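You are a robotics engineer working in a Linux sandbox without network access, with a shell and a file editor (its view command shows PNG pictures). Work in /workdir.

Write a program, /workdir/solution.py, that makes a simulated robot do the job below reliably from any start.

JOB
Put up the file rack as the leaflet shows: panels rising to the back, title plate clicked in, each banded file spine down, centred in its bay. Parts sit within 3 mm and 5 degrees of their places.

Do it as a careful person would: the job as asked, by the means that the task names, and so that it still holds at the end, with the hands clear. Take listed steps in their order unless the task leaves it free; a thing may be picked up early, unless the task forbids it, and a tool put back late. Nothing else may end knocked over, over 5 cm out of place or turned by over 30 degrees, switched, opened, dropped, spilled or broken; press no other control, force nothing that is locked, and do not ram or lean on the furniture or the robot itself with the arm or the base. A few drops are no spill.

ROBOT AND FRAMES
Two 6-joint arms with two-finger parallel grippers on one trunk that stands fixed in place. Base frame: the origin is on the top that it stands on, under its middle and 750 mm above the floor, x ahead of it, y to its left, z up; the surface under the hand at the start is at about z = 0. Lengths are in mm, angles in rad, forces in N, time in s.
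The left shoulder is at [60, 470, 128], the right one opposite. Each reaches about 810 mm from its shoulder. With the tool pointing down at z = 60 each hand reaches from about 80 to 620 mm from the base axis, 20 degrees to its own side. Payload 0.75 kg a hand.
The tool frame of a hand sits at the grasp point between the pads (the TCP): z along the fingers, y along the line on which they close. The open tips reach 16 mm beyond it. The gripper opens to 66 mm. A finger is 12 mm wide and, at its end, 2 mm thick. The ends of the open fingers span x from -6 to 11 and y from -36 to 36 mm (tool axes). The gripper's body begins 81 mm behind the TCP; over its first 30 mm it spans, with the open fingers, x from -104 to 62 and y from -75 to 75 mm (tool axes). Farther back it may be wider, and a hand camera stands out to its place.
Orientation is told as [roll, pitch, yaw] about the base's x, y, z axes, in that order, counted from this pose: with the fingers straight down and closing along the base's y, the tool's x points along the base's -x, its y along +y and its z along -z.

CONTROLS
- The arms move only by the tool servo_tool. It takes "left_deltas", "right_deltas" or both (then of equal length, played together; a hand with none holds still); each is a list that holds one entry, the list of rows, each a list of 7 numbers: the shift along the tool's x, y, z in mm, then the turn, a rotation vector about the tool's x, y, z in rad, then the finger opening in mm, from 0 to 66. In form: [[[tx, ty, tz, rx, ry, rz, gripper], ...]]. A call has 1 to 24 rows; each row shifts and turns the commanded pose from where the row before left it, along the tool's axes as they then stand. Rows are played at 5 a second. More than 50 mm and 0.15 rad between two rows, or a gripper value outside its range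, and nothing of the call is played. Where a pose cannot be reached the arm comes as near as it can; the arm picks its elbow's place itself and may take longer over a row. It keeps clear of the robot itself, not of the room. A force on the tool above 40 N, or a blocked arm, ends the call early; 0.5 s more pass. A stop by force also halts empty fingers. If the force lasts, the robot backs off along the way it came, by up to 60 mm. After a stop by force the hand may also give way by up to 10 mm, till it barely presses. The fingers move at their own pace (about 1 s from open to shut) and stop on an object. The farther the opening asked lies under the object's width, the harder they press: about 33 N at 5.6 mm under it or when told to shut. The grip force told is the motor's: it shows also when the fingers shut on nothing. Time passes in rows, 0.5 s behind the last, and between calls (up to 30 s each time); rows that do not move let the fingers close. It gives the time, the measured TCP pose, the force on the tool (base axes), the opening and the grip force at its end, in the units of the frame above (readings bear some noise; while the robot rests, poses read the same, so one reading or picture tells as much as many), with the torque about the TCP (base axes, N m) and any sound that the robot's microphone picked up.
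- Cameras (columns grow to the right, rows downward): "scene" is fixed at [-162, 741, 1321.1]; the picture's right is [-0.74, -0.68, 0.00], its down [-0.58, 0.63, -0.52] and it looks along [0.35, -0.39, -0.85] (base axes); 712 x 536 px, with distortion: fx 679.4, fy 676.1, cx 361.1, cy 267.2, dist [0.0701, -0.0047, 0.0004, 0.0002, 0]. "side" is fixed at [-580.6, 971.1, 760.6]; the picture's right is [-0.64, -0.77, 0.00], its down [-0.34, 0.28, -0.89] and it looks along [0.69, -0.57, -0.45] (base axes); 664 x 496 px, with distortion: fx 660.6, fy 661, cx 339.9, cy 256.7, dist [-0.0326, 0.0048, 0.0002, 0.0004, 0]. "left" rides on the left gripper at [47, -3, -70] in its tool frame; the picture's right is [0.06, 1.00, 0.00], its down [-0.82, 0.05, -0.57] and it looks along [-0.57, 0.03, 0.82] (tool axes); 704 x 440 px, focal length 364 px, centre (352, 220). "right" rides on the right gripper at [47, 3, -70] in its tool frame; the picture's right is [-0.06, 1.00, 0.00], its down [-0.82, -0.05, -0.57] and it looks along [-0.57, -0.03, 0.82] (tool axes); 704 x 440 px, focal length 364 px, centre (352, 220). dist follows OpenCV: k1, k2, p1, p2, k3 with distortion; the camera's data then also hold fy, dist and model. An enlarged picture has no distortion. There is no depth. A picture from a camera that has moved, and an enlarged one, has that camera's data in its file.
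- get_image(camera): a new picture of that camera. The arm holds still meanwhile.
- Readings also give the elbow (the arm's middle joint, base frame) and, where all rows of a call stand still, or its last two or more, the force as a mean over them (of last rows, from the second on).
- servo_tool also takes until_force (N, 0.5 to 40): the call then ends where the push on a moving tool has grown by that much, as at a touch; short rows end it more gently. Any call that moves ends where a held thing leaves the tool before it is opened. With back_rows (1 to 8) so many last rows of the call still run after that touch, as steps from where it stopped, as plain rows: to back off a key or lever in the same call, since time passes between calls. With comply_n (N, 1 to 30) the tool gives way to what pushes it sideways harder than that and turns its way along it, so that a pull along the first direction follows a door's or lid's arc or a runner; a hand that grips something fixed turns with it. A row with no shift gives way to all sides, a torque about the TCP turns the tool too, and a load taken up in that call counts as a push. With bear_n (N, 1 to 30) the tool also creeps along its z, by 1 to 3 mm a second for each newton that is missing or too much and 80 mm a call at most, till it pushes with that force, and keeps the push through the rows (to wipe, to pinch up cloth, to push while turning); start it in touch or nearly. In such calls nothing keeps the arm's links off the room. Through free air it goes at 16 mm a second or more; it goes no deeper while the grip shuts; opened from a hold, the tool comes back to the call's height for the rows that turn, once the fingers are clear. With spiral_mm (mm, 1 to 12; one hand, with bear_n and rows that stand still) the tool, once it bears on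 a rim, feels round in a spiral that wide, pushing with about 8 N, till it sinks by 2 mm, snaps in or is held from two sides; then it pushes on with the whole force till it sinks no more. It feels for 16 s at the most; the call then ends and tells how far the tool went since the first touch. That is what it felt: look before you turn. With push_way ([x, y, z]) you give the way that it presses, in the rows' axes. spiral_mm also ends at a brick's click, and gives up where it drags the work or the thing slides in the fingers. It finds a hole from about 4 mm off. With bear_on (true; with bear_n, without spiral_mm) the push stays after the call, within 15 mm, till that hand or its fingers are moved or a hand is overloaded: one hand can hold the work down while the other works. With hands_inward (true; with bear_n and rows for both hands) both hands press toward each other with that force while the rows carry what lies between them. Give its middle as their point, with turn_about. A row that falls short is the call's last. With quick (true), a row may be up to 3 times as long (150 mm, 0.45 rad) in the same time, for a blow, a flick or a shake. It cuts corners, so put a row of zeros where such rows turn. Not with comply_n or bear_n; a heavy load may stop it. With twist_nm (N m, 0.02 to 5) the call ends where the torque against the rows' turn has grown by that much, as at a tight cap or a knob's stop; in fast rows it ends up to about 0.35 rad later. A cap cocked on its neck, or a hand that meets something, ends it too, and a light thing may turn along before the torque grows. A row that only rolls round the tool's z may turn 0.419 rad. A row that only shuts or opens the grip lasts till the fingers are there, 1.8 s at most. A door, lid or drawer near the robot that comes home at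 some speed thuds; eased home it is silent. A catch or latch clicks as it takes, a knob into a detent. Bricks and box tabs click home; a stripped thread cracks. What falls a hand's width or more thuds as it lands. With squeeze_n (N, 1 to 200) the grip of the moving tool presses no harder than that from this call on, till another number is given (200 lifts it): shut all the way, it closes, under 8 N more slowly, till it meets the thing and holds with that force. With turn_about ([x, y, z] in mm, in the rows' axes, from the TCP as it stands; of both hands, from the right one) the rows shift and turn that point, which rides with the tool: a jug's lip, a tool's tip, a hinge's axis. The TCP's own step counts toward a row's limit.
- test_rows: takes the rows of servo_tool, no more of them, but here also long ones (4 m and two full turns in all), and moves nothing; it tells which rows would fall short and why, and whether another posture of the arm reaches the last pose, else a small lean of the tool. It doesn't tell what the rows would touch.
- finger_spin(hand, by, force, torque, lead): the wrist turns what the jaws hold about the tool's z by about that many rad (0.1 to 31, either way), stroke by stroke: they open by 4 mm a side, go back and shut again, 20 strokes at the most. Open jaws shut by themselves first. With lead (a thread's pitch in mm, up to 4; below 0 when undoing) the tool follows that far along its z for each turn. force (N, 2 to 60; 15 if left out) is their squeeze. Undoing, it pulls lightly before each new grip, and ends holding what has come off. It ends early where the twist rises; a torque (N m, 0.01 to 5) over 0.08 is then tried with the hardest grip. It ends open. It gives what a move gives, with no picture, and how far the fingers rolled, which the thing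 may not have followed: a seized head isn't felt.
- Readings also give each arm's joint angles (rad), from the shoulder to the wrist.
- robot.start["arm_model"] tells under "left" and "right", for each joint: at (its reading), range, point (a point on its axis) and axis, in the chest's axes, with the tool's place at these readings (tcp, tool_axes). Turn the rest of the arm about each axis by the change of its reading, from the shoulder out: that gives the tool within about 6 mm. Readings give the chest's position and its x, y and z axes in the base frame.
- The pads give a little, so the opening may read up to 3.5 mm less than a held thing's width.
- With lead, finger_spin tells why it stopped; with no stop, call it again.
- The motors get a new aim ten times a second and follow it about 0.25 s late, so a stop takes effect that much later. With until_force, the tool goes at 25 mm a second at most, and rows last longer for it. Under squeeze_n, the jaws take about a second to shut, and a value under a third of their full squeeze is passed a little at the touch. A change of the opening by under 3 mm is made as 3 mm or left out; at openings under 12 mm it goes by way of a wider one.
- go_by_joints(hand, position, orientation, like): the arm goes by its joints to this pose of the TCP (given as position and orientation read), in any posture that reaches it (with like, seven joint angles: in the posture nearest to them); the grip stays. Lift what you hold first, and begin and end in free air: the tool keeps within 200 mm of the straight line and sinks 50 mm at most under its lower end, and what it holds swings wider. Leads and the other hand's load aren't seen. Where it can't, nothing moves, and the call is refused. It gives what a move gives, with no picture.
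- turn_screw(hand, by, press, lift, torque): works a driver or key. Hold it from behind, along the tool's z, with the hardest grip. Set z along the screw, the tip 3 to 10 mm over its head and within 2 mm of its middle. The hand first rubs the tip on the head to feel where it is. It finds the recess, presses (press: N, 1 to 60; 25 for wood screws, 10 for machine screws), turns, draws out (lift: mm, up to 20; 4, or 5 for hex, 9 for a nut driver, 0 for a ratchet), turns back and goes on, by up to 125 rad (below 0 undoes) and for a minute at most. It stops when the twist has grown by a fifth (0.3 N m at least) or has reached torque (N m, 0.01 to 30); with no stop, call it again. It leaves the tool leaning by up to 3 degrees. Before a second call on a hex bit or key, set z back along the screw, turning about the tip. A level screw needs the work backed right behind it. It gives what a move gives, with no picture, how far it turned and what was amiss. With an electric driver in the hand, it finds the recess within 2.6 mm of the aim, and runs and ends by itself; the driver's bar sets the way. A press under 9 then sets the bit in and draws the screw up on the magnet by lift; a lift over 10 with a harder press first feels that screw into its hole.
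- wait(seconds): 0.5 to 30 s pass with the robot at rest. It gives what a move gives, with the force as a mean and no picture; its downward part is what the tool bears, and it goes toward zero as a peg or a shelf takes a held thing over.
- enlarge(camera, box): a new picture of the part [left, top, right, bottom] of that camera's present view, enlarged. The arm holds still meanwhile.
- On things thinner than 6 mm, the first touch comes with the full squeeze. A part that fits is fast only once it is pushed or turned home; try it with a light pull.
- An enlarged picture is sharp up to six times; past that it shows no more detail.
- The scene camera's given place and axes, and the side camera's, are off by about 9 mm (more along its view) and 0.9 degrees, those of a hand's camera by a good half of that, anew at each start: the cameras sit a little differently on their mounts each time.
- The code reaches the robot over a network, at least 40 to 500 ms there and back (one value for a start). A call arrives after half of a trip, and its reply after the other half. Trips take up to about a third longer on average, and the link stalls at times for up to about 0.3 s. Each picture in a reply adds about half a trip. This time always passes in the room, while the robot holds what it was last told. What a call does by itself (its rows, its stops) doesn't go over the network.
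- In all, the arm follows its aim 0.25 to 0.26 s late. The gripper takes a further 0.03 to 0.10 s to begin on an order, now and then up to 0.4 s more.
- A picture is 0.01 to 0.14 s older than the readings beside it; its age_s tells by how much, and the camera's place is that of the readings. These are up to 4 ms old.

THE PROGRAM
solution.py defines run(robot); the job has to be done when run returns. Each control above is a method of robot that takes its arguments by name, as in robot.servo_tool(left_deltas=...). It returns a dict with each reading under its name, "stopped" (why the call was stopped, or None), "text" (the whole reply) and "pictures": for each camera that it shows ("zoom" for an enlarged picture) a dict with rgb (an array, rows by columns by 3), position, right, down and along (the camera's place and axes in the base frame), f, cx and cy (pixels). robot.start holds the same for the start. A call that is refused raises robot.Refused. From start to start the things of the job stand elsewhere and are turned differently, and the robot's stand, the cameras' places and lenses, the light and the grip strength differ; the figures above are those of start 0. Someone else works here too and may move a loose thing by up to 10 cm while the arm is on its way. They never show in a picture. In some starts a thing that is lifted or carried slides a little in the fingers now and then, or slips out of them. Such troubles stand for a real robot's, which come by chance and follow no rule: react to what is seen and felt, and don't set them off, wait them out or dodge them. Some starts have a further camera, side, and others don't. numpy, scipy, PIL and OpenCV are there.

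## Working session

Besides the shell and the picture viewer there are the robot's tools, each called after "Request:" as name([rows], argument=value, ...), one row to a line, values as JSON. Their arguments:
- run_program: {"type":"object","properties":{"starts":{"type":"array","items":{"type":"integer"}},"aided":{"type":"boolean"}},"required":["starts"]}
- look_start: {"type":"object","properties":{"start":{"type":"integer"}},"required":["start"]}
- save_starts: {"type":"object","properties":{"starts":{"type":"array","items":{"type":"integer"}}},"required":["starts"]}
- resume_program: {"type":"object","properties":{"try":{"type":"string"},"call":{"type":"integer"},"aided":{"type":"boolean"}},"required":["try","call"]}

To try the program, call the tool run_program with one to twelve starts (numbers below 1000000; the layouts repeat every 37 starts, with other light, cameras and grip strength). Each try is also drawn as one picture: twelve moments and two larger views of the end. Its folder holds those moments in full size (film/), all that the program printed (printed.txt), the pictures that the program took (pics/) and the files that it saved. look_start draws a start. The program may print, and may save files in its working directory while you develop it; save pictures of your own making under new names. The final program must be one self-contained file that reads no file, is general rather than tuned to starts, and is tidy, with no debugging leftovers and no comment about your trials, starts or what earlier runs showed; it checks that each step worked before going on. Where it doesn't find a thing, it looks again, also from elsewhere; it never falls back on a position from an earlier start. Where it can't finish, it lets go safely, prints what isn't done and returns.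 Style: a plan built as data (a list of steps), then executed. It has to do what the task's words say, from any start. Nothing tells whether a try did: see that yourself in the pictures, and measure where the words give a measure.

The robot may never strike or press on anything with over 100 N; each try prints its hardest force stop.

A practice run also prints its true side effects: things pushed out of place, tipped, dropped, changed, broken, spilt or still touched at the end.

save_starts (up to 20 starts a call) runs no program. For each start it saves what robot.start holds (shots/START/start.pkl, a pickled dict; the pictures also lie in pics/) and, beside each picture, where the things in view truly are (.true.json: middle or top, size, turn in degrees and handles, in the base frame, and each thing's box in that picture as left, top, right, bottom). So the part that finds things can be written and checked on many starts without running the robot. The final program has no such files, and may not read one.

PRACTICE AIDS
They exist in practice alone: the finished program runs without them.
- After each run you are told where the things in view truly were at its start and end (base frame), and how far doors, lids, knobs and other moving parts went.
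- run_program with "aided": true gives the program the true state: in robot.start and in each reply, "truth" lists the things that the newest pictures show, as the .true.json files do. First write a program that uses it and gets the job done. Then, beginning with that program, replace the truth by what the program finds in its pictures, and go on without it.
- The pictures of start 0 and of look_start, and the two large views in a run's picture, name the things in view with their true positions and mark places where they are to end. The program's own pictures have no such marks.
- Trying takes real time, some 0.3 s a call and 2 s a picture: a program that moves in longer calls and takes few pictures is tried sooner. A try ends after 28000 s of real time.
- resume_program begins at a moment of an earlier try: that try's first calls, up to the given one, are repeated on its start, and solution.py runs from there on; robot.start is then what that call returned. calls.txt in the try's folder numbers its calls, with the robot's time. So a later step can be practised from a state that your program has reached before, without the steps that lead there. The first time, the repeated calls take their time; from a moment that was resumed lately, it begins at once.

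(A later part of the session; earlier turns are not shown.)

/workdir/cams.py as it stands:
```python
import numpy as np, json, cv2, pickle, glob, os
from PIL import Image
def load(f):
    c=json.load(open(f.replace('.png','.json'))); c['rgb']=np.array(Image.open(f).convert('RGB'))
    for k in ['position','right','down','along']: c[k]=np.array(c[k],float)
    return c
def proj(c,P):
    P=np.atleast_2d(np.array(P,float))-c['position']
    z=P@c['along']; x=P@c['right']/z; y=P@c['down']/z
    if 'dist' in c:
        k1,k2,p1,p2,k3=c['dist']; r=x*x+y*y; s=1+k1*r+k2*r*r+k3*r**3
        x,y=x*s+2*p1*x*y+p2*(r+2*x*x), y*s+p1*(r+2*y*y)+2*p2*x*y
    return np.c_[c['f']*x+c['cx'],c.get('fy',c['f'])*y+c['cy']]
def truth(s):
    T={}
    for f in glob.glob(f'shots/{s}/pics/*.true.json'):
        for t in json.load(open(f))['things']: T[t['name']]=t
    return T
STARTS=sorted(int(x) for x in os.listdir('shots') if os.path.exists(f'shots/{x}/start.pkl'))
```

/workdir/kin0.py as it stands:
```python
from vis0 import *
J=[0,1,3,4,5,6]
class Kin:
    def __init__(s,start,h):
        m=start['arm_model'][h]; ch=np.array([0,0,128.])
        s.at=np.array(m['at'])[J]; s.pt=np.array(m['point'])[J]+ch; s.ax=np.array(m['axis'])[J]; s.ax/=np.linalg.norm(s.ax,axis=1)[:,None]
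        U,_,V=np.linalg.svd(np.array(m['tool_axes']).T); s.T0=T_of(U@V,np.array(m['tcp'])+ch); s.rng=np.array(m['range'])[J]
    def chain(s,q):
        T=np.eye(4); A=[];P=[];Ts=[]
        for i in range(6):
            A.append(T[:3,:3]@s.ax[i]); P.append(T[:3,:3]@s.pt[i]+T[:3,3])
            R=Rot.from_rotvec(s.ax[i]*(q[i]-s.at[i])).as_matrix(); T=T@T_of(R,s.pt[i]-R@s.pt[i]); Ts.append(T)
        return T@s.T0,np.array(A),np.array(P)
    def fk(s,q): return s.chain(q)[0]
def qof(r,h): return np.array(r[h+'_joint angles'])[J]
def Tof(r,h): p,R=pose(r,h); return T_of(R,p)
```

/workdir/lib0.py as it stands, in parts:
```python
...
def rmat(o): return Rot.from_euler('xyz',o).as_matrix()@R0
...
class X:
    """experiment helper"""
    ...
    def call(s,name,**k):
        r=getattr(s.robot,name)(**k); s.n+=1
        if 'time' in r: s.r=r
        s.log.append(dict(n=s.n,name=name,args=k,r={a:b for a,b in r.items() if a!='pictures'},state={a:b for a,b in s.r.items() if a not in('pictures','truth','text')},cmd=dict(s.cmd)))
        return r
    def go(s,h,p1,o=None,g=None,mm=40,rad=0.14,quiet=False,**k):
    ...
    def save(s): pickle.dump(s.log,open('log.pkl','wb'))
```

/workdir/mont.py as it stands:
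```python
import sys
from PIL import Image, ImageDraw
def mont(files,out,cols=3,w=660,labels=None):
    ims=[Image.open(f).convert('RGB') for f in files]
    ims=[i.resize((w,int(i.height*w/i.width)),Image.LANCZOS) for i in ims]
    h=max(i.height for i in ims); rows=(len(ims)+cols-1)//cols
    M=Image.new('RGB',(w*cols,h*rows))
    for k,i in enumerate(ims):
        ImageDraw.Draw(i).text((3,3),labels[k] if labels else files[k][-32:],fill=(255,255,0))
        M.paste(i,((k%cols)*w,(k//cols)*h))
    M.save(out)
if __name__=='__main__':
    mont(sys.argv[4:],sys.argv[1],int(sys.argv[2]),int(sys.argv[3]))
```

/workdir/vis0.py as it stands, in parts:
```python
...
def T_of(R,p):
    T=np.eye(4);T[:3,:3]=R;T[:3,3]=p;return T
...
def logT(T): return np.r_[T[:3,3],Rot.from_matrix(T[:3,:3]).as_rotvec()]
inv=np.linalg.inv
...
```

View /workdir/runs/006_start18/film.png

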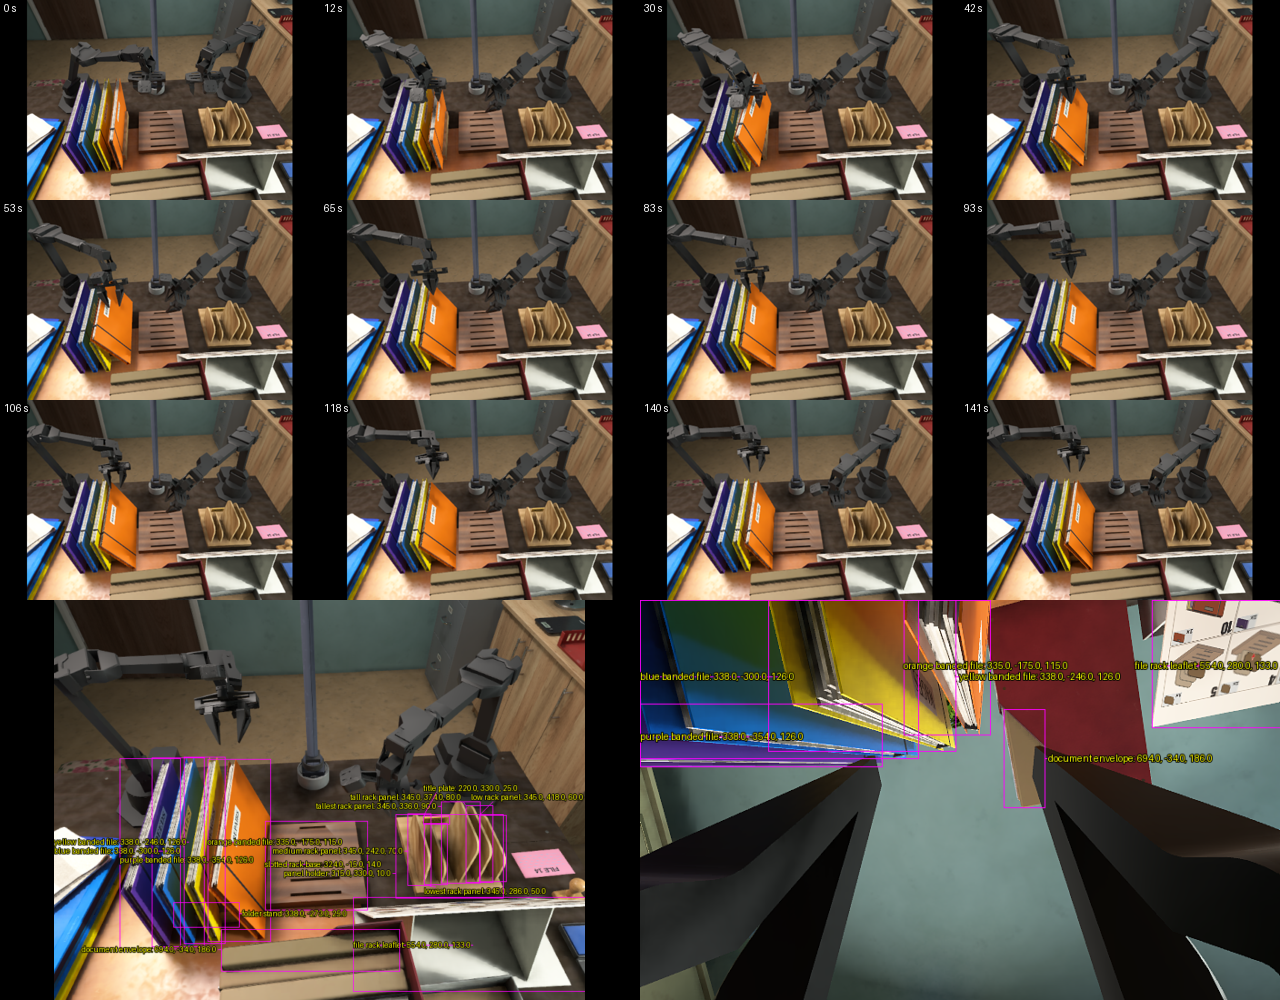

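```bash
cd /workdir; cat > t.py <<'E'
from kin0 import *
np.set_printoptions(precision=2,suppress=True,linewidth=200)
for run,s,h in (('runs/005_start2',2,'left'),('runs/006_start18',18,'left')):
    st=pickle.load(open(f'shots/{s}/start.pkl','rb')); K=Kin(st,h); log=pickle.load(open(run+'/log.pkl','rb'))
    def ik(T,q): return least_squares(lambda q:logT(inv(K.fk(q))@T)*[1,1,1,200,200,200],q).x
    prev=qof(st,h)
    for l in log:
        if l['name']!='servo_tool' or h+'_deltas' not in l['args']: continue
        r=l['r']; q=ik(Tof(r,h),qof(r,h)); qc=ik(T_of(l['cmd'][h][1],l['cmd'][h][0]),q)
        T,A,P=K.chain(q); F=np.array(r[h+'_force']); Mo=np.array(r[h+'_ft_torque'])
        tau=np.array([A[i]@(np.cross((T[:3,3]-P[i])/1000,F)+Mo) for i in range(6)])
        print('%3d'%l['n'],'mv',np.round((qc-prev)*1000).astype(int),'lag',np.round((qc-q)*1000,1),'tau',tau); prev=qc
E
python3 t.py | awk '{print substr($0,1,170)}' | head -44
```

```text
  1 mv [ 261 -207  310 -112 -441  263] lag [  4.1 -18.   10.9  -2.  -10.2   3.5] tau [ 0.07 -0.14 -2.33 -0.06 -1.3   0.  ]
  6 mv [-554  193  -58   34  535 -571] lag [-1.2  7.9 -5.7 -9.6  7.1 -2.4] tau [-0.05  0.18  1.98  0.12  0.51  0.  ]
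  9 mv [-185 -391  645   80 -594 -170] lag [  0.8 -13.6  14.   -2.9 -11.4   3.5] tau [ 0.09 -0.23 -2.05  0.18 -0.89  0.04]
 12 mv [ 113  175 -510    0  336  113] lag [ 11.2  13.2 -15.5  -5.3   5.9  11.7] tau [-0.    0.4   2.07 -0.1   0.66 -0.06]
 13 mv [1061  542 -487  252  192 1103] lag [  0.7  13.1 -17.4  12.8   6.   -1.3] tau [ 0.37  0.34  2.1  -0.17  0.93  0.  ]
 15 mv [-63  97  63  34 -75 -91] lag [-5.3 10.   7.8 13.5 -3.8 -2.2] tau [-0.02 -0.63 -0.88  0.14 -0.    0.03]
 17 mv [ 130 -108  362 -151 -466   74] lag [  4.8 -28.9  13.4   3.6 -13.7  -0.9] tau [ 0.   -0.16 -2.44  0.22 -1.35 -0.  ]
 20 mv [ 349 -189  291 -321 -281  481] lag [ 11.8 -24.7   8.7  -2.4  -8.2   5.4] tau [ 0.31 -0.38 -2.59 -0.09 -1.28 -0.  ]
 23 mv [-463  293 -532  303  430 -573] lag [ -8.6   8.6 -19.4  15.6  13.8  -7.2] tau [ 0.05  0.4   2.43 -0.15  1.29  0.02]
 25 mv [   7  -63  -86 -126  192 -759] lag [  0.9 -31.4  -9.7   1.    4.6  -4.7] tau [-0.04  1.16  1.15  0.04 -0.15  0.  ]
 27 mv [  96    6    5 -168    8 -690] lag [ -0.8 -23.    5.9   5.2  -4.1 -10. ] tau [ 0.16 -0.28 -1.89 -0.06 -1.07  0.03]
 29 mv [-202   34  -67  177 -160 -202] lag [ -4.9   9.5 -12.5  13.8  -6.9  -3.5] tau [-0.09  0.92  3.01 -0.03  1.86  0.03]
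 31 mv [-215 -131  288  253 -254 -283] lag [ -8.5 -27.4  15.6  18.2 -11.  -11.1] tau [-0.47 -0.21 -2.49  0.03 -1.45  0.01]
 33 mv [ 221 -317  501   -5 -230  175] lag [  1.8 -18.8  15.1  11.2 -10.7  -3.1] tau [-0.48  0.02 -1.83 -0.09 -1.04 -0.  ]
 35 mv [ 272  226 -245 -247  162  386] lag [  3.6   9.1 -10.8   2.    5.7   3. ] tau [-0.03  0.57  2.49  0.01  1.14  0.01]
 37 mv [ -83   42 -142  130  222 1459] lag [-2.9  3.1 -9.5  9.9  4.3  7.1] tau [ 0.14  0.78  2.56 -0.19  0.95 -0.03]
 39 mv [ 139   33   56 -129 -212 1739] lag [ 1.4  4.6  2.1  4.5 -7.4  6.6] tau [-0.34 -0.52  0.29 -0.18  0.66 -0.  ]
 41 mv [-259  -30 -218  209   83 -303] lag [ -7.6 -19.  -17.8  15.3   5.9  -7.2] tau [ 0.21  1.42  1.29 -0.07 -0.03 -0.01]
 43 mv [-114  184 -227   15   66 -105] lag [ -5.5  12.8 -17.7  12.4   4.2  -5.4] tau [ 0.37  0.82  2.85 -0.2   1.52 -0.01]
 45 mv [ 101  104 -166 -223  203  136] lag [  3.3   7.3 -10.4  -1.8   7.1   0.2] tau [-0.3   0.91  2.76 -0.1   1.5   0.02]
 47 mv [   21   -85   180   285   238 -1535] lag [  0.9 -27.9   9.9   7.9   6.3  -9.8] tau [-0.8  -0.12 -2.45 -0.05 -1.76  0.05]
 49 mv [-609 -386  281 -285 -227 -623] lag [ -4.8 -20.7   9.5  -3.2  -9.6  -4.7] tau [ 0.09  0.12 -2.16  0.12 -1.26  0.01]
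 51 mv [   0   74  304    0 -377    0] lag [-1.3 12.6  7.9 -0.8 -8.3 -2.9] tau [ 0.09 -0.78 -1.14  0.1  -0.03  0.02]
 53 mv [0 0 0 0 0 0] lag [-0.2 11.4  5.5  1.3 -5.  -0.7] tau [-0.24 -1.94 -1.69 -0.3   0.3  -0.03]
 55 mv [   0  -62 -482    0  544    0] lag [ -0.9 -10.7 -15.1  -0.1   4.6  -0.9] tau [-0.02  1.09  1.55 -0.01  0.09 -0.  ]
 57 mv [ 688  256  -80   -1 -176 -883] lag [ -0.1   4.4  -6.5   8.3 -10.8 -11.1] tau [ 0.04  0.8   2.84 -0.01  1.76  0.02]
 63 mv [   0    0    0    0   -1 -873] lag [ -4.3   1.9  -2.7  10.3  -2.5 -11.9] tau [-0.05  0.76  2.41 -0.03  1.17 -0.03]
 67 mv [   0    0    0    1    1 1658] lag [-4.4  1.  -1.6 11.  -1.4 -1.1] tau [-0.08 -0.37 -0.42 -0.1   0.09 -0.02]
  1 mv [ 229  179 -375    0  184 -816] lag [ -3.7   9.4 -11.    7.4   1.1 -13.6] tau [-0.07  0.67  2.54 -0.03  1.76  0.01]
  9 mv [-218  -28  433  438 -855 -878] lag [ -5.7  10.9   9.3  15.4 -11.3 -11.3] tau [ 0.04 -1.17 -1.2   0.16 -0.31 -0.03]
111 mv [ -74 -166  168 -438  448   63] lag [ -5.  -14.1  18.8  -5.8  -8.7  -9.4] tau [ 0.11 -0.16 -2.35  0.12 -1.69 -0.  ]
112 mv [  69  302  237    0 -539   69] lag [  0.9  25.7   4.9   0.2 -12.1   2.9] tau [-0.22 -0.8  -0.84 -0.08 -0.12 -0.03]
113 mv [ 38  52 -88   0  36  38] lag [  3.1  22.7 -10.8   4.4  -5.3   0.9] tau [-0.89  0.24  3.09 -0.28  1.85  0.02]
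114 mv [  7  11 -18   0   8   7] lag [  8.5  25.7 -12.8   8.  -10.2  -0.5] tau [-1.39 -0.34  3.85 -0.52  2.54  0.03]
115 mv [  7  11 -19   0   8   7] lag [ 11.4  25.3 -10.3  11.8 -10.   -1.6] tau [-1.94 -0.99  3.31 -0.66  2.44  0.07]
116 mv [  7  11 -19   0   8   7] lag [ 14.7  28.1 -12.1  13.1 -12.6  -0.9] tau [-2.52 -1.01  3.74 -0.86  2.73  0.06]
117 mv [  7  11 -19   0   8   7] lag [ 16.5  28.  -12.4  14.2 -15.3  -1.6] tau [-2.64 -1.54  4.33 -0.95  3.35  0.06]
118 mv [  7  11 -20   0   8   7] lag [ 19.   29.4 -13.6  16.6 -20.2  -1.1] tau [-3.16 -2.11  4.91 -1.11  3.94  0.08]
119 mv [ 13  23 -40   0  17  13] lag [ 21.5  30.7 -13.7  21.  -18.8  -2.5] tau [-3.12 -1.95  3.54 -1.09  3.16  0.04]
120 mv [ -85 -131  223    0  -92  -85] lag [-10.4  -6.4  20.8  -2.3 -12.1  -5.9] tau [ 0.49 -1.56 -3.51  0.16 -1.51  0.03]
121 mv [   0 -202 -367    0  569    0] lag [ -1.4 -15.1 -12.    0.2   5.1  -1.4] tau [-0.23  1.72  1.31 -0.06 -0.07  0.01]
```

```bash
cd /workdir; cat lib0.py > solution.py; cat >> solution.py <<'E'
def run(robot):
    x=X(robot); L='left'
    def p(t=''):
        r=x.r; print(t,r['time'],np.round(np.array(r['left_position'])-x.cmd[L][0],1),r['left_orientation'],r['left_force'])
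    print(x.call('test_rows',left_deltas=[[[0,0,-400,0,0,0,66]]])['text'])
    print(x.call('test_rows',left_deltas=[[[0,0,-10,0,0,0,66]]])['text'])
    r=x.call('go_by_joints',hand=L,position=[340,300,250],orientation=[0,0,-1.57]); x.cmd[L]=(np.array([340,300,250.]),rmat([0,0,-1.57])); p('gbj')
    for t in (.5,1,2,4,8,16): x.call('wait',seconds=t); p('wait')
    P=np.array([380,200,170.])
    x.go(L,P,[0,0,-90],quiet=True); p('go')
    for t in (.5,1,2,4,8): x.call('wait',seconds=t); p('wait')
    x.go(L,P+[0,0,-30],quiet=True); p('down')
    for i in range(3): x.call('servo_tool',left_deltas=[[[0,0,0,0,0,0,66]]*10]); p('still')
    P=P+[0,0,-30]
    for ax in (0,2):
      for s in [1]*7+[-1]*9:
        P=P+np.eye(3)[ax]*s*1.5; x.go(L,P,quiet=True); print(np.round(P,1),x.r['left_position'],x.r['left_orientation'],x.r['left_force'])
    for a in (6,3):
        rows=[]
        for k in np.linspace(1,0.1,11):
            d=np.array([1,.7,1,.003,.003,.003])*a*k*(-1)**len(rows); rows+=[d]
        rows=np.diff(np.vstack([np.zeros(6),rows,np.zeros(6),np.zeros(6)]),axis=0)
        x.go(L,P+[20,0,20],quiet=True);x.go(L,P,quiet=True); p('go')
        x.call('servo_tool',left_deltas=[[[*map(float,r),66] for r in rows]]); p('dither')
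    x.save()
E
```

```text
(no output)
```

Request:
run_program(starts=[2])

```text
start 2: the program ran to its end; ended at 103 s after 57 calls; force stops 0; side effects: none; picture: runs/007_start2/film.png
truly, at the start (base frame, mm): slotted rack base middle [320.0, 210.0, 14.0], turned -90.0 degrees; lowest rack panel middle [345.0, 486.0, 50.0], turned -90.0 degrees; low rack panel middle [345.0, 618.0, 60.0], turned -90.0 degrees; medium rack panel middle [345.0, 442.0, 70.0], turned -90.0 degrees; tall rack panel middle [345.0, 574.0, 80.0], turned -90.0 degrees; tallest rack panel middle [345.0, 536.0, 90.0], turned -90.0 degrees; blue banded file middle [381.0, -107.0, 126.0], turned -86.0 degrees; orange banded file middle [374.0, 1.0, 126.0], turned -86.0 degrees; purple banded file middle [385.0, -161.0, 126.0], turned -86.0 degrees; yellow banded file middle [378.0, -53.0, 126.0], turned -86.0 degrees; title plate middle [220.0, 530.0, 25.0], turned -90.0 degrees; dusting cloth middle [333.0, -418.0, 83.0], its own corners [[461.0, -401.0, 75.0], [450.0, -387.0, 80.0], [452.0, -384.0, 86.0], [452.0, -410.0, 91.0]], 27% lying open; black-spined folder cover middle [411.0, -442.0, 63.0], turned to -0.0 degrees (shut 0.0, open 182.0); sky-blue folder cover middle [433.0, -441.0, 71.0], turned to -0.0 degrees (shut 0.0, open 182.0); video adapter box flap middle [319.0, -672.0, 118.0], turned to 0.0 degrees (shut 0.0, open 165.0); sky-blue folder middle [439.0, -428.0, 68.0], turned -98.0 degrees
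truly, at the end (base frame, mm): slotted rack base middle [320.0, 210.0, 14.0], turned -90.0 degrees; lowest rack panel middle [345.0, 486.0, 50.0], turned -90.0 degrees; low rack panel middle [345.0, 618.0, 60.0], turned -90.0 degrees; medium rack panel middle [345.0, 442.0, 70.0], turned -90.0 degrees; tall rack panel middle [345.0, 574.0, 80.0], turned -90.0 degrees; tallest rack panel middle [345.0, 536.0, 90.0], turned -90.0 degrees; blue banded file middle [381.0, -107.0, 126.0], turned -86.0 degrees; orange banded file middle [374.0, 1.0, 126.0], turned -86.0 degrees; purple banded file middle [385.0, -161.0, 126.0], turned -86.0 degrees; yellow banded file middle [378.0, -53.0, 126.0], turned -86.0 degrees; title plate middle [220.0, 530.0, 25.0], turned -90.0 degrees; dusting cloth middle [333.0, -418.0, 83.0], its own corners [[461.0, -401.0, 75.0], [450.0, -387.0, 80.0], [452.0, -384.0, 86.0], [452.0, -410.0, 91.0]], 27% lying open; black-spined folder cover middle [411.0, -442.0, 63.0], turned to -0.0 degrees (shut 0.0, open 182.0); sky-blue folder cover middle [433.0, -441.0, 71.0], turned to -0.0 degrees (shut 0.0, open 182.0); video adapter box flap middle [319.0, -672.0, 118.0], turned to 0.0 degrees (shut 0.0, open 165.0); folder stand middle [380.0, -80.0, 25.0], turned -86.0 degrees
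truly, parts that move: black-spined folder cover turns from 0 (shut) to 182 (open) degrees: -0 at the start, -0 to -0 on the way, -0 at the end; sky-blue folder cover turns from 0 (shut) to 182 (open) degrees: -0 at the start, -0 to -0 on the way, -0 at the end; video adapter box flap turns from 0 (shut) to 165 (open) degrees: 0 at the start, 0 to 0 on the way, 0 at the end
 -2.4]
[389. 200. 140.] [385.5, 200.9, 134.8] [-0.011, 0.007, -1.569] [-7.5, 5.5, -2.7]
[390.5 200.  140. ] [387.2, 201.2, 134.2] [-0.011, 0.007, -1.569] [-7.0, 4.8, -2.6]
[389. 200. 140.] [387.3, 201.1, 134.3] [-0.011, 0.007, -1.569] [-3.9, 3.5, -0.9]
[387.5 200.  140. ] [387.4, 201.1, 134.3] [-0.011, 0.007, -1.569] [-0.3, -0.1, -0.7]
[386. 200. 140.] [387.3, 201.1, 134.2] [-0.011, 0.007, -1.569] [0.7, 0.0, 0.9]
[384.5 200.  140. ] [386.0, 200.4, 134.0] [-0.012, 0.007, -1.569] [2.4, -1.9, 1.4]
[383. 200. 140.] [384.3, 200.7, 132.1] [-0.016, 0.011, -1.569] [5.4, -2.3, 2.6]
[381.5 200.  140. ] [382.7, 200.7, 131.1] [-0.019, 0.014, -1.569] [6.0, -3.5, 1.7]
[380. 200. 140.] [380.7, 200.6, 129.3] [-0.023, 0.017, -1.569] [5.3, -4.8, 1.4]
[378.5 200.  140. ] [379.1, 200.5, 127.8] [-0.026, 0.019, -1.569] [6.5, -4.5, 1.8]
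[377. 200. 140.] [377.7, 200.5, 126.5] [-0.028, 0.023, -1.569] [7.2, -5.5, 1.9]
[377.  200.  141.5] [377.3, 200.7, 126.1] [-0.03, 0.023, -1.569] [4.5, -4.3, -0.2]
[377. 200. 143.] [377.2, 200.7, 126.2] [-0.03, 0.023, -1.569] [3.7, -3.4, -2.3]
[377.  200.  144.5] [376.5, 201.2, 126.2] [-0.031, 0.025, -1.569] [3.1, -2.3, -1.7]
[377. 200. 146.] [376.1, 201.4, 126.7] [-0.035, 0.026, -1.569] [1.4, -0.5, -2.7]
[377.  200.  147.5] [375.6, 201.8, 127.1] [-0.037, 0.028, -1.571] [-0.6, 1.0, -4.6]
[377. 200. 149.] [375.1, 202.2, 127.6] [-0.038, 0.03, -1.571] [-0.4, 0.3, -5.0]
[377.  200.  150.5] [375.5, 201.9, 129.8] [-0.037, 0.029, -1.571] [0.2, 0.0, -3.8]
[377. 200. 149.] [375.6, 201.8, 130.2] [-0.037, 0.029, -1.571] [1.3, -1.0, -3.1]
[377.  200.  147.5] [375.5, 201.9, 130.6] [-0.037, 0.028, -1.571] [2.4, -2.4, -1.9]
[377. 200. 146.] [376.4, 201.2, 130.8] [-0.031, 0.024, -1.571] [4.3, -3.7, -0.8]
[377.  200.  144.5] [376.7, 200.9, 130.8] [-0.03, 0.023, -1.57] [5.6, -4.6, -0.2]
[377. 200. 143.] [377.4, 200.4, 130.2] [-0.026, 0.021, -1.571] [5.8, -3.9, 1.4]
[377.  200.  141.5] [377.5, 200.3, 130.1] [-0.026, 0.019, -1.571] [5.4, -4.8, 1.7]
[377. 200. 140.] [377.4, 199.9, 129.3] [-0.023, 0.018, -1.571] [6.5, -4.7, 2.2]
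[377.  200.  138.5] [377.3, 200.3, 128.1] [-0.023, 0.018, -1.571] [5.4, -4.1, 1.8]
[377. 200. 137.] [377.0, 200.5, 126.2] [-0.023, 0.018, -1.571] [5.6, -4.1, 2.3]
go 94.6 [  1.2   0.5 -13.7] [-0.03, 0.023, -1.569] [6.9, -5.7, 1.0]
dither 97.8 [ -0.3   0.1 -14.3] [-0.028, 0.023, -1.569] [4.4, -4.3, 0.3]
go 99.5 [  1.2   0.3 -15.3] [-0.033, 0.026, -1.571] [7.0, -6.3, 0.4]
dither 102.8 [ -0.6  -0.2 -16. ] [-0.032, 0.025, -1.571] [3.3, -3.0, -2.1]
```

```bash
cd /workdir; head -22 $(ls -d runs/* | tail -1)/printed.txt
```

```text
left hand would fall short: row 1 (row 1: joint 5 at its end (1 is at the shoulder); short by 302.0 mm and 0.0 rad; no clear posture reaches the last pose from here)
every row is in reach
gbj 1.9 [-0.5  1.5  0.8] [-0.002, -0.002, -1.562] [1.6, -0.5, 3.9]
wait 3.0 [-0.6  1.  -0.1] [-0.004, 0.0, -1.564] [-0.3, 0.7, 2.4]
wait 4.6 [-0.6  1.  -0.5] [-0.005, 0.0, -1.564] [0.2, 0.2, 2.3]
wait 7.3 [-0.6  1.2 -1.1] [-0.005, 0.002, -1.564] [-0.2, 0.8, 1.4]
wait 11.9 [-0.9  0.9 -1.8] [-0.007, 0.002, -1.566] [-0.8, 0.3, 0.6]
wait 20.5 [-0.7  0.7 -2.7] [-0.009, 0.004, -1.566] [-1.6, 1.7, 0.1]
wait 37.1 [-0.1  0.3 -3.5] [-0.01, 0.004, -1.566] [-1.2, 0.3, 0.1]
go 38.7 [-3.1  4.6 -5.6] [-0.017, 0.012, -1.569] [-5.8, 5.2, -1.2]
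wait 39.9 [-2.6  2.9 -5.7] [-0.015, 0.01, -1.569] [-4.2, 4.8, -1.7]
wait 41.5 [-2.3  2.6 -5.5] [-0.016, 0.009, -1.569] [-4.3, 4.7, -1.5]
wait 44.1 [-1.8  2.1 -5.3] [-0.014, 0.009, -1.571] [-2.9, 3.0, -1.5]
wait 48.7 [-1.4  1.6 -5. ] [-0.012, 0.007, -1.571] [-3.8, 2.5, 0.2]
wait 57.4 [-1.1  1.1 -5.5] [-0.01, 0.007, -1.571] [-1.7, 1.6, 0.9]
down 58.2 [-0.1  0.   0.4] [-0.003, 0.002, -1.571] [2.0, -0.5, 3.4]
still 60.8 [-0.3  0.1 -1.1] [-0.005, 0.002, -1.571] [0.6, -1.2, 3.7]
still 63.5 [-0.6  0.3 -2. ] [-0.007, 0.003, -1.571] [0.0, -0.1, 2.2]
still 66.1 [-0.9  0.5 -2.7] [-0.007, 0.003, -1.571] [0.0, 0.3, 3.0]
[381.5 200.  140. ] [379.4, 200.7, 136.8] [-0.009, 0.005, -1.571] [-3.1, 1.4, 1.6]
[383. 200. 140.] [379.7, 200.8, 135.5] [-0.011, 0.007, -1.569] [-4.7, 3.4, -0.9]
[384.5 200.  140. ] [381.5, 201.9, 134.4] [-0.012, 0.009, -1.569] [-7.1, 5.5, -2.0]
```

```bash
cd /workdir; cat > t.py <<'E'
from kin0 import *
np.set_printoptions(precision=2,suppress=True,linewidth=200)
for run,s,h in (('runs/007_start2',2,'left'),):
    st=pickle.load(open(f'shots/{s}/start.pkl','rb')); K=Kin(st,h); log=pickle.load(open(run+'/log.pkl','rb'))
    def ik(T,q): return least_squares(lambda q:logT(inv(K.fk(q))@T)*[1,1,1,200,200,200],q).x
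    q0=None
    for l in log:
        if l['n']<10: continue
        r=l['r']; q=ik(Tof(r,h),qof(r,h)); qc=ik(T_of(l['cmd'][h][1],l['cmd'][h][0]),q)
        if q0 is None:q0=qc
        T,A,P=K.chain(q); F=np.array(r[h+'_force']); Mo=np.array(r[h+'_ft_torque'])
        tau=np.array([A[i]@(np.cross((T[:3,3]-P[i])/1000,F)+Mo) for i in range(6)])
        print('%3d'%l['n'],l['name'][:4],'qc',np.round((qc-q0)*1000).astype(int)[[0,1,2,4]],'q',np.round((q-q0)*1000,1),'tau',tau[[0,1,2,4]])
E
python3 t.py
```

```text
 10 serv qc [0 0 0 0] q [-4.5 -1.3 20.9  1.8  1.2 -2.9] tau [-0.09  0.42  2.46  1.76]
 11 wait qc [0 0 0 0] q [-2.3  1.8 16.8  2.  -0.7 -0.7] tau [-0.4   0.7   2.26  1.48]
 12 wait qc [0 0 0 0] q [-2.9  3.2 14.2  3.5  0.7 -1.5] tau [-0.34  0.59  2.18  1.45]
 13 wait qc [0 0 0 0] q [-2.1  4.4 11.7  2.1  0.4 -2.5] tau [-0.15  0.61  1.59  0.96]
 14 wait qc [0 0 0 0] q [-1.9  4.5 10.6  2.4 -1.4 -2.4] tau [ 0.23 -0.12  1.17  1.03]
 15 wait qc [0 0 0 0] q [-0.8  5.5 10.7  1.1 -4.1 -1.2] tau [-0.04 -0.39  0.37  0.54]
 16 serv qc [  0  18  76 -94] q [ -0.   19.6  72.4   0.4 -88.5  -0.3] tau [-0.37 -1.23 -1.32 -0.2 ]
 17 serv qc [  0  18  76 -94] q [ -0.5  21.   75.5   1.7 -91.4  -1.1] tau [ 0.19 -1.33 -1.2  -0.04]
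 18 serv qc [  0  18  76 -94] q [ -0.7  22.   77.3   2.3 -92.   -1.3] tau [ 0.04 -0.75 -0.49  0.16]
 19 serv qc [  0  18  76 -94] q [ -0.6  21.3  80.6   2.3 -94.6  -1.2] tau [-0.08 -1.13 -0.69  0.17]
 20 serv qc [ -2  22  71 -93] q [ -1.3  23.9  78.6   2.  -92.4  -1.9] tau [ 0.39 -0.57  0.55  0.79]
 21 serv qc [ -5  25  66 -91] q [ -1.8  27.3  78.3   1.8 -92.6  -0.3] tau [0.2  0.37 1.86 1.19]
 22 serv qc [ -7  29  60 -89] q [ -6.2  31.6  75.7   0.8 -92.4  -4.4] tau [0.09 0.75 2.98 1.76]
 23 serv qc [ -9  33  55 -88] q [ -9.4  33.1  74.3   2.3 -93.7  -8.1] tau [-0.08  0.9   2.79  1.52]
 24 serv qc [-11  37  49 -86] q [-10.2  39.5  65.3   1.7 -91.9  -8.7] tau [0.05 0.79 2.94 1.61]
 25 serv qc [-14  40  44 -84] q [-10.8  42.1  59.2   1.7 -88.3  -9.3] tau [0.2  0.84 3.04 1.61]
 26 serv qc [-16  44  38 -82] q [-13.9  46.2  55.2   1.6 -88.5 -12.4] tau [0.28 0.85 2.83 1.49]
 27 serv qc [-14  40  44 -84] q [-13.8  46.6  54.3   1.6 -88.  -12.3] tau [-0.12  0.15  1.47  0.84]
 28 serv qc [-11  37  49 -86] q [-14.   46.8  54.    1.6 -87.9 -12.5] tau [ 0.12  0.15  0.1  -0.12]
 29 serv qc [ -9  33  55 -88] q [-13.8  46.7  54.6   1.6 -88.3 -12.3] tau [-0.2  -0.5  -0.52 -0.22]
 30 serv qc [ -7  29  60 -89] q [-10.9  45.5  57.    2.3 -88.8  -9.6] tau [-0.03 -0.54 -1.19 -0.57]
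 31 serv qc [ -5  25  66 -91] q [ -8.7  45.8  63.1   1.8 -89.6  -7.2] tau [-0.7  -0.92 -2.12 -0.96]
 32 serv qc [ -2  22  71 -93] q [ -6.1  45.3  67.3   1.5 -89.1  -4.5] tau [-0.5  -0.55 -2.2  -1.21]
 33 serv qc [  0  18  76 -94] q [ -3.   45.3  73.6   1.8 -90.4  -1.4] tau [ 0.16 -0.34 -2.11 -1.18]
 34 serv qc [  2  14  82 -96] q [ -0.6  45.1  79.1   2.3 -92.1   0.9] tau [-0.35 -0.54 -2.46 -1.35]
 35 serv qc [  5  10  87 -97] q [  2.3  45.4  83.2   0.6 -92.4   4.4] tau [-0.18 -0.59 -2.83 -1.58]
 36 serv qc [  5   9  83 -93] q [  2.   45.4  84.7   2.  -92.4   3.7] tau [ 0.12  0.16 -1.57 -1.15]
 37 serv qc [  5   8  80 -88] q [  2.1  45.   84.9   2.  -92.2   3.9] tau [ 0.07  0.73 -0.96 -1.24]
 38 serv qc [  5   7  76 -83] q [  2.7  43.6  87.    1.1 -90.8   4.7] tau [-0.11  0.48 -0.8  -1.  ]
 39 serv qc [  5   6  73 -79] q [  2.1  44.2  84.6   2.9 -85.2   3.7] tau [-0.2   0.92  0.18 -0.5 ]
 40 serv qc [  5   5  69 -74] q [  2.3  43.6  84.1   2.6 -81.4   2. ] tau [-0.15  1.67  1.36 -0.06]
 41 serv qc [  5   4  65 -69] q [  2.7  42.5  84.1   1.7 -78.2   2.8] tau [ 0.05  1.86  1.33 -0.16]
 42 serv qc [  5   3  62 -65] q [  2.6  41.3  78.2   1.9 -72.5   2.6] tau [-0.04  1.37  0.83 -0.27]
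 43 serv qc [  5   4  65 -69] q [  2.6  41.5  76.6   1.9 -71.1   2.6] tau [-0.01  1.29  0.43 -0.35]
 44 serv qc [  5   5  69 -74] q [  2.3  40.2  77.    2.6 -70.9   2. ] tau [ 0.15  0.99 -0.2  -0.5 ]
 45 serv qc [  5   6  73 -79] q [  2.5  39.1  77.7   1.8 -77.7   2.4] tau [ 0.05  0.54 -1.13 -0.95]
 46 serv qc [  5   7  76 -83] q [  2.6  39.5  77.    1.9 -78.8   3.3] tau [-0.03  0.3  -1.73 -1.25]
 47 serv qc [  5   8  80 -88] q [  2.9  40.   78.4   0.8 -84.9   2.8] tau [-0.36 -0.34 -2.07 -1.15]
 48 serv qc [  5   9  83 -93] q [  2.2  39.7  79.1   2.4 -86.7   1.8] tau [ 0.08 -0.49 -2.25 -1.22]
 49 serv qc [  5  10  87 -97] q [  3.6  39.   82.8   1.2 -92.6   3.4] tau [-0.23 -0.71 -2.63 -1.39]
 50 serv qc [   5   12   90 -102] q [  3.1  38.9  87.    1.2 -96.8   2.9] tau [-0.16 -0.55 -2.18 -1.14]
 51 serv qc [   5   13   94 -107] q [   3.2   39.4   92.9    1.2 -103.1    2.9] tau [-0.17 -0.75 -2.35 -1.15]
 52 serv qc [-25  51 -29 -22] q [-23.9  50.   -5.5   1.5 -31.6 -20.3] tau [0.46 0.65 2.76 1.59]
 53 serv qc [   5   13   94 -107] q [  1.   50.4  87.    1.9 -99.7   2.7] tau [-0.01 -0.28 -2.6  -1.6 ]
 54 serv qc [   5   13   94 -107] q [   4.6   47.1   93.9    0.7 -104.8    6.6] tau [ 0.14 -0.04 -1.68 -1.1 ]
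 55 serv qc [-25  51 -29 -22] q [-21.7  52.7 -11.1   0.9 -29.4 -20. ] tau [-0.32  0.46  2.52  1.49]
 56 serv qc [   5   13   94 -107] q [  1.5  55.   85.9   1.5 -98.9   1.4] tau [ 0.13 -0.04 -2.57 -1.69]
 57 serv qc [   5   13   94 -107] q [   5.1   51.4   93.7    1.8 -104.5    4.9] tau [ 0.06  0.65 -0.86 -1.1 ]
```

```bash
cd /workdir; cat > t.py <<'E'
from vis0 import *
P='runs/005_start2/pics/'
ims=np.array([load(P+'%03d_left.png'%n)['rgb'] for n in (2,7,11,15,18,20,23,26,29,31,34,36,38,40,43,45,47,50,52,54)],float)
m=(ims.mean(0)/255)**.5*255
a=load(P+'057_left.png')['rgb']; b=load(P+'064_left.png')['rgb']
g=lambda x:((x/255)**.6*255).astype(np.uint8)
top=cv2.resize(m.astype(np.uint8),None,fx=2,fy=2,interpolation=cv2.INTER_CUBIC)
for x in range(0,704,50): cv2.putText(top,str(x),(2*x,12),0,.4,(255,255,0)); cv2.line(top,(2*x,0),(2*x,6),(255,255,0))
for y in range(0,440,50): cv2.putText(top,str(y),(8,2*y+4),0,.4,(255,255,0)); cv2.line(top,(0,2*y),(6,2*y),(255,255,0))
Image.fromarray(np.vstack([top,np.hstack([g(a),g(b)])])).save('m.png')
E
python3 t.py
```

```text
(no output)
```

View /workdir/m.png

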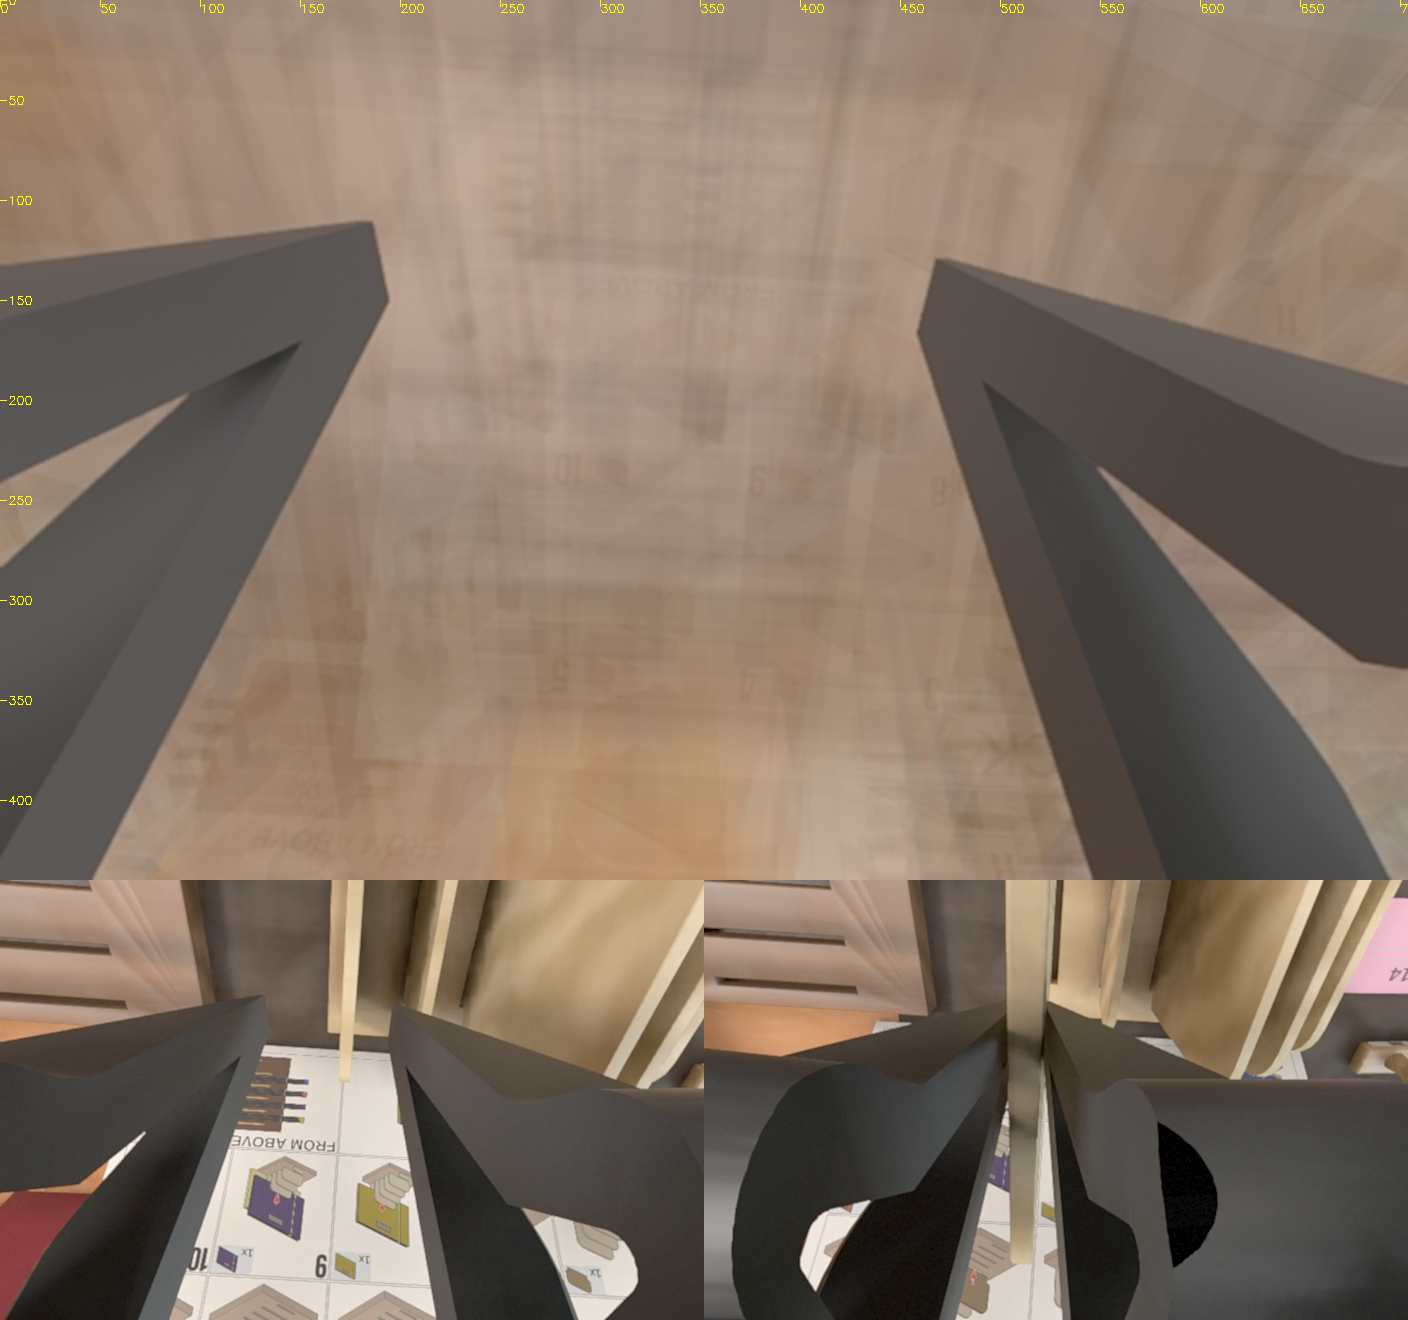

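```bash
cd /workdir; P=runs/006_start18/pics; python3 mont.py m.png 3 660 $(ls $P/*.png | grep -v /000_ | head -9)
```

```text
(no output)
```

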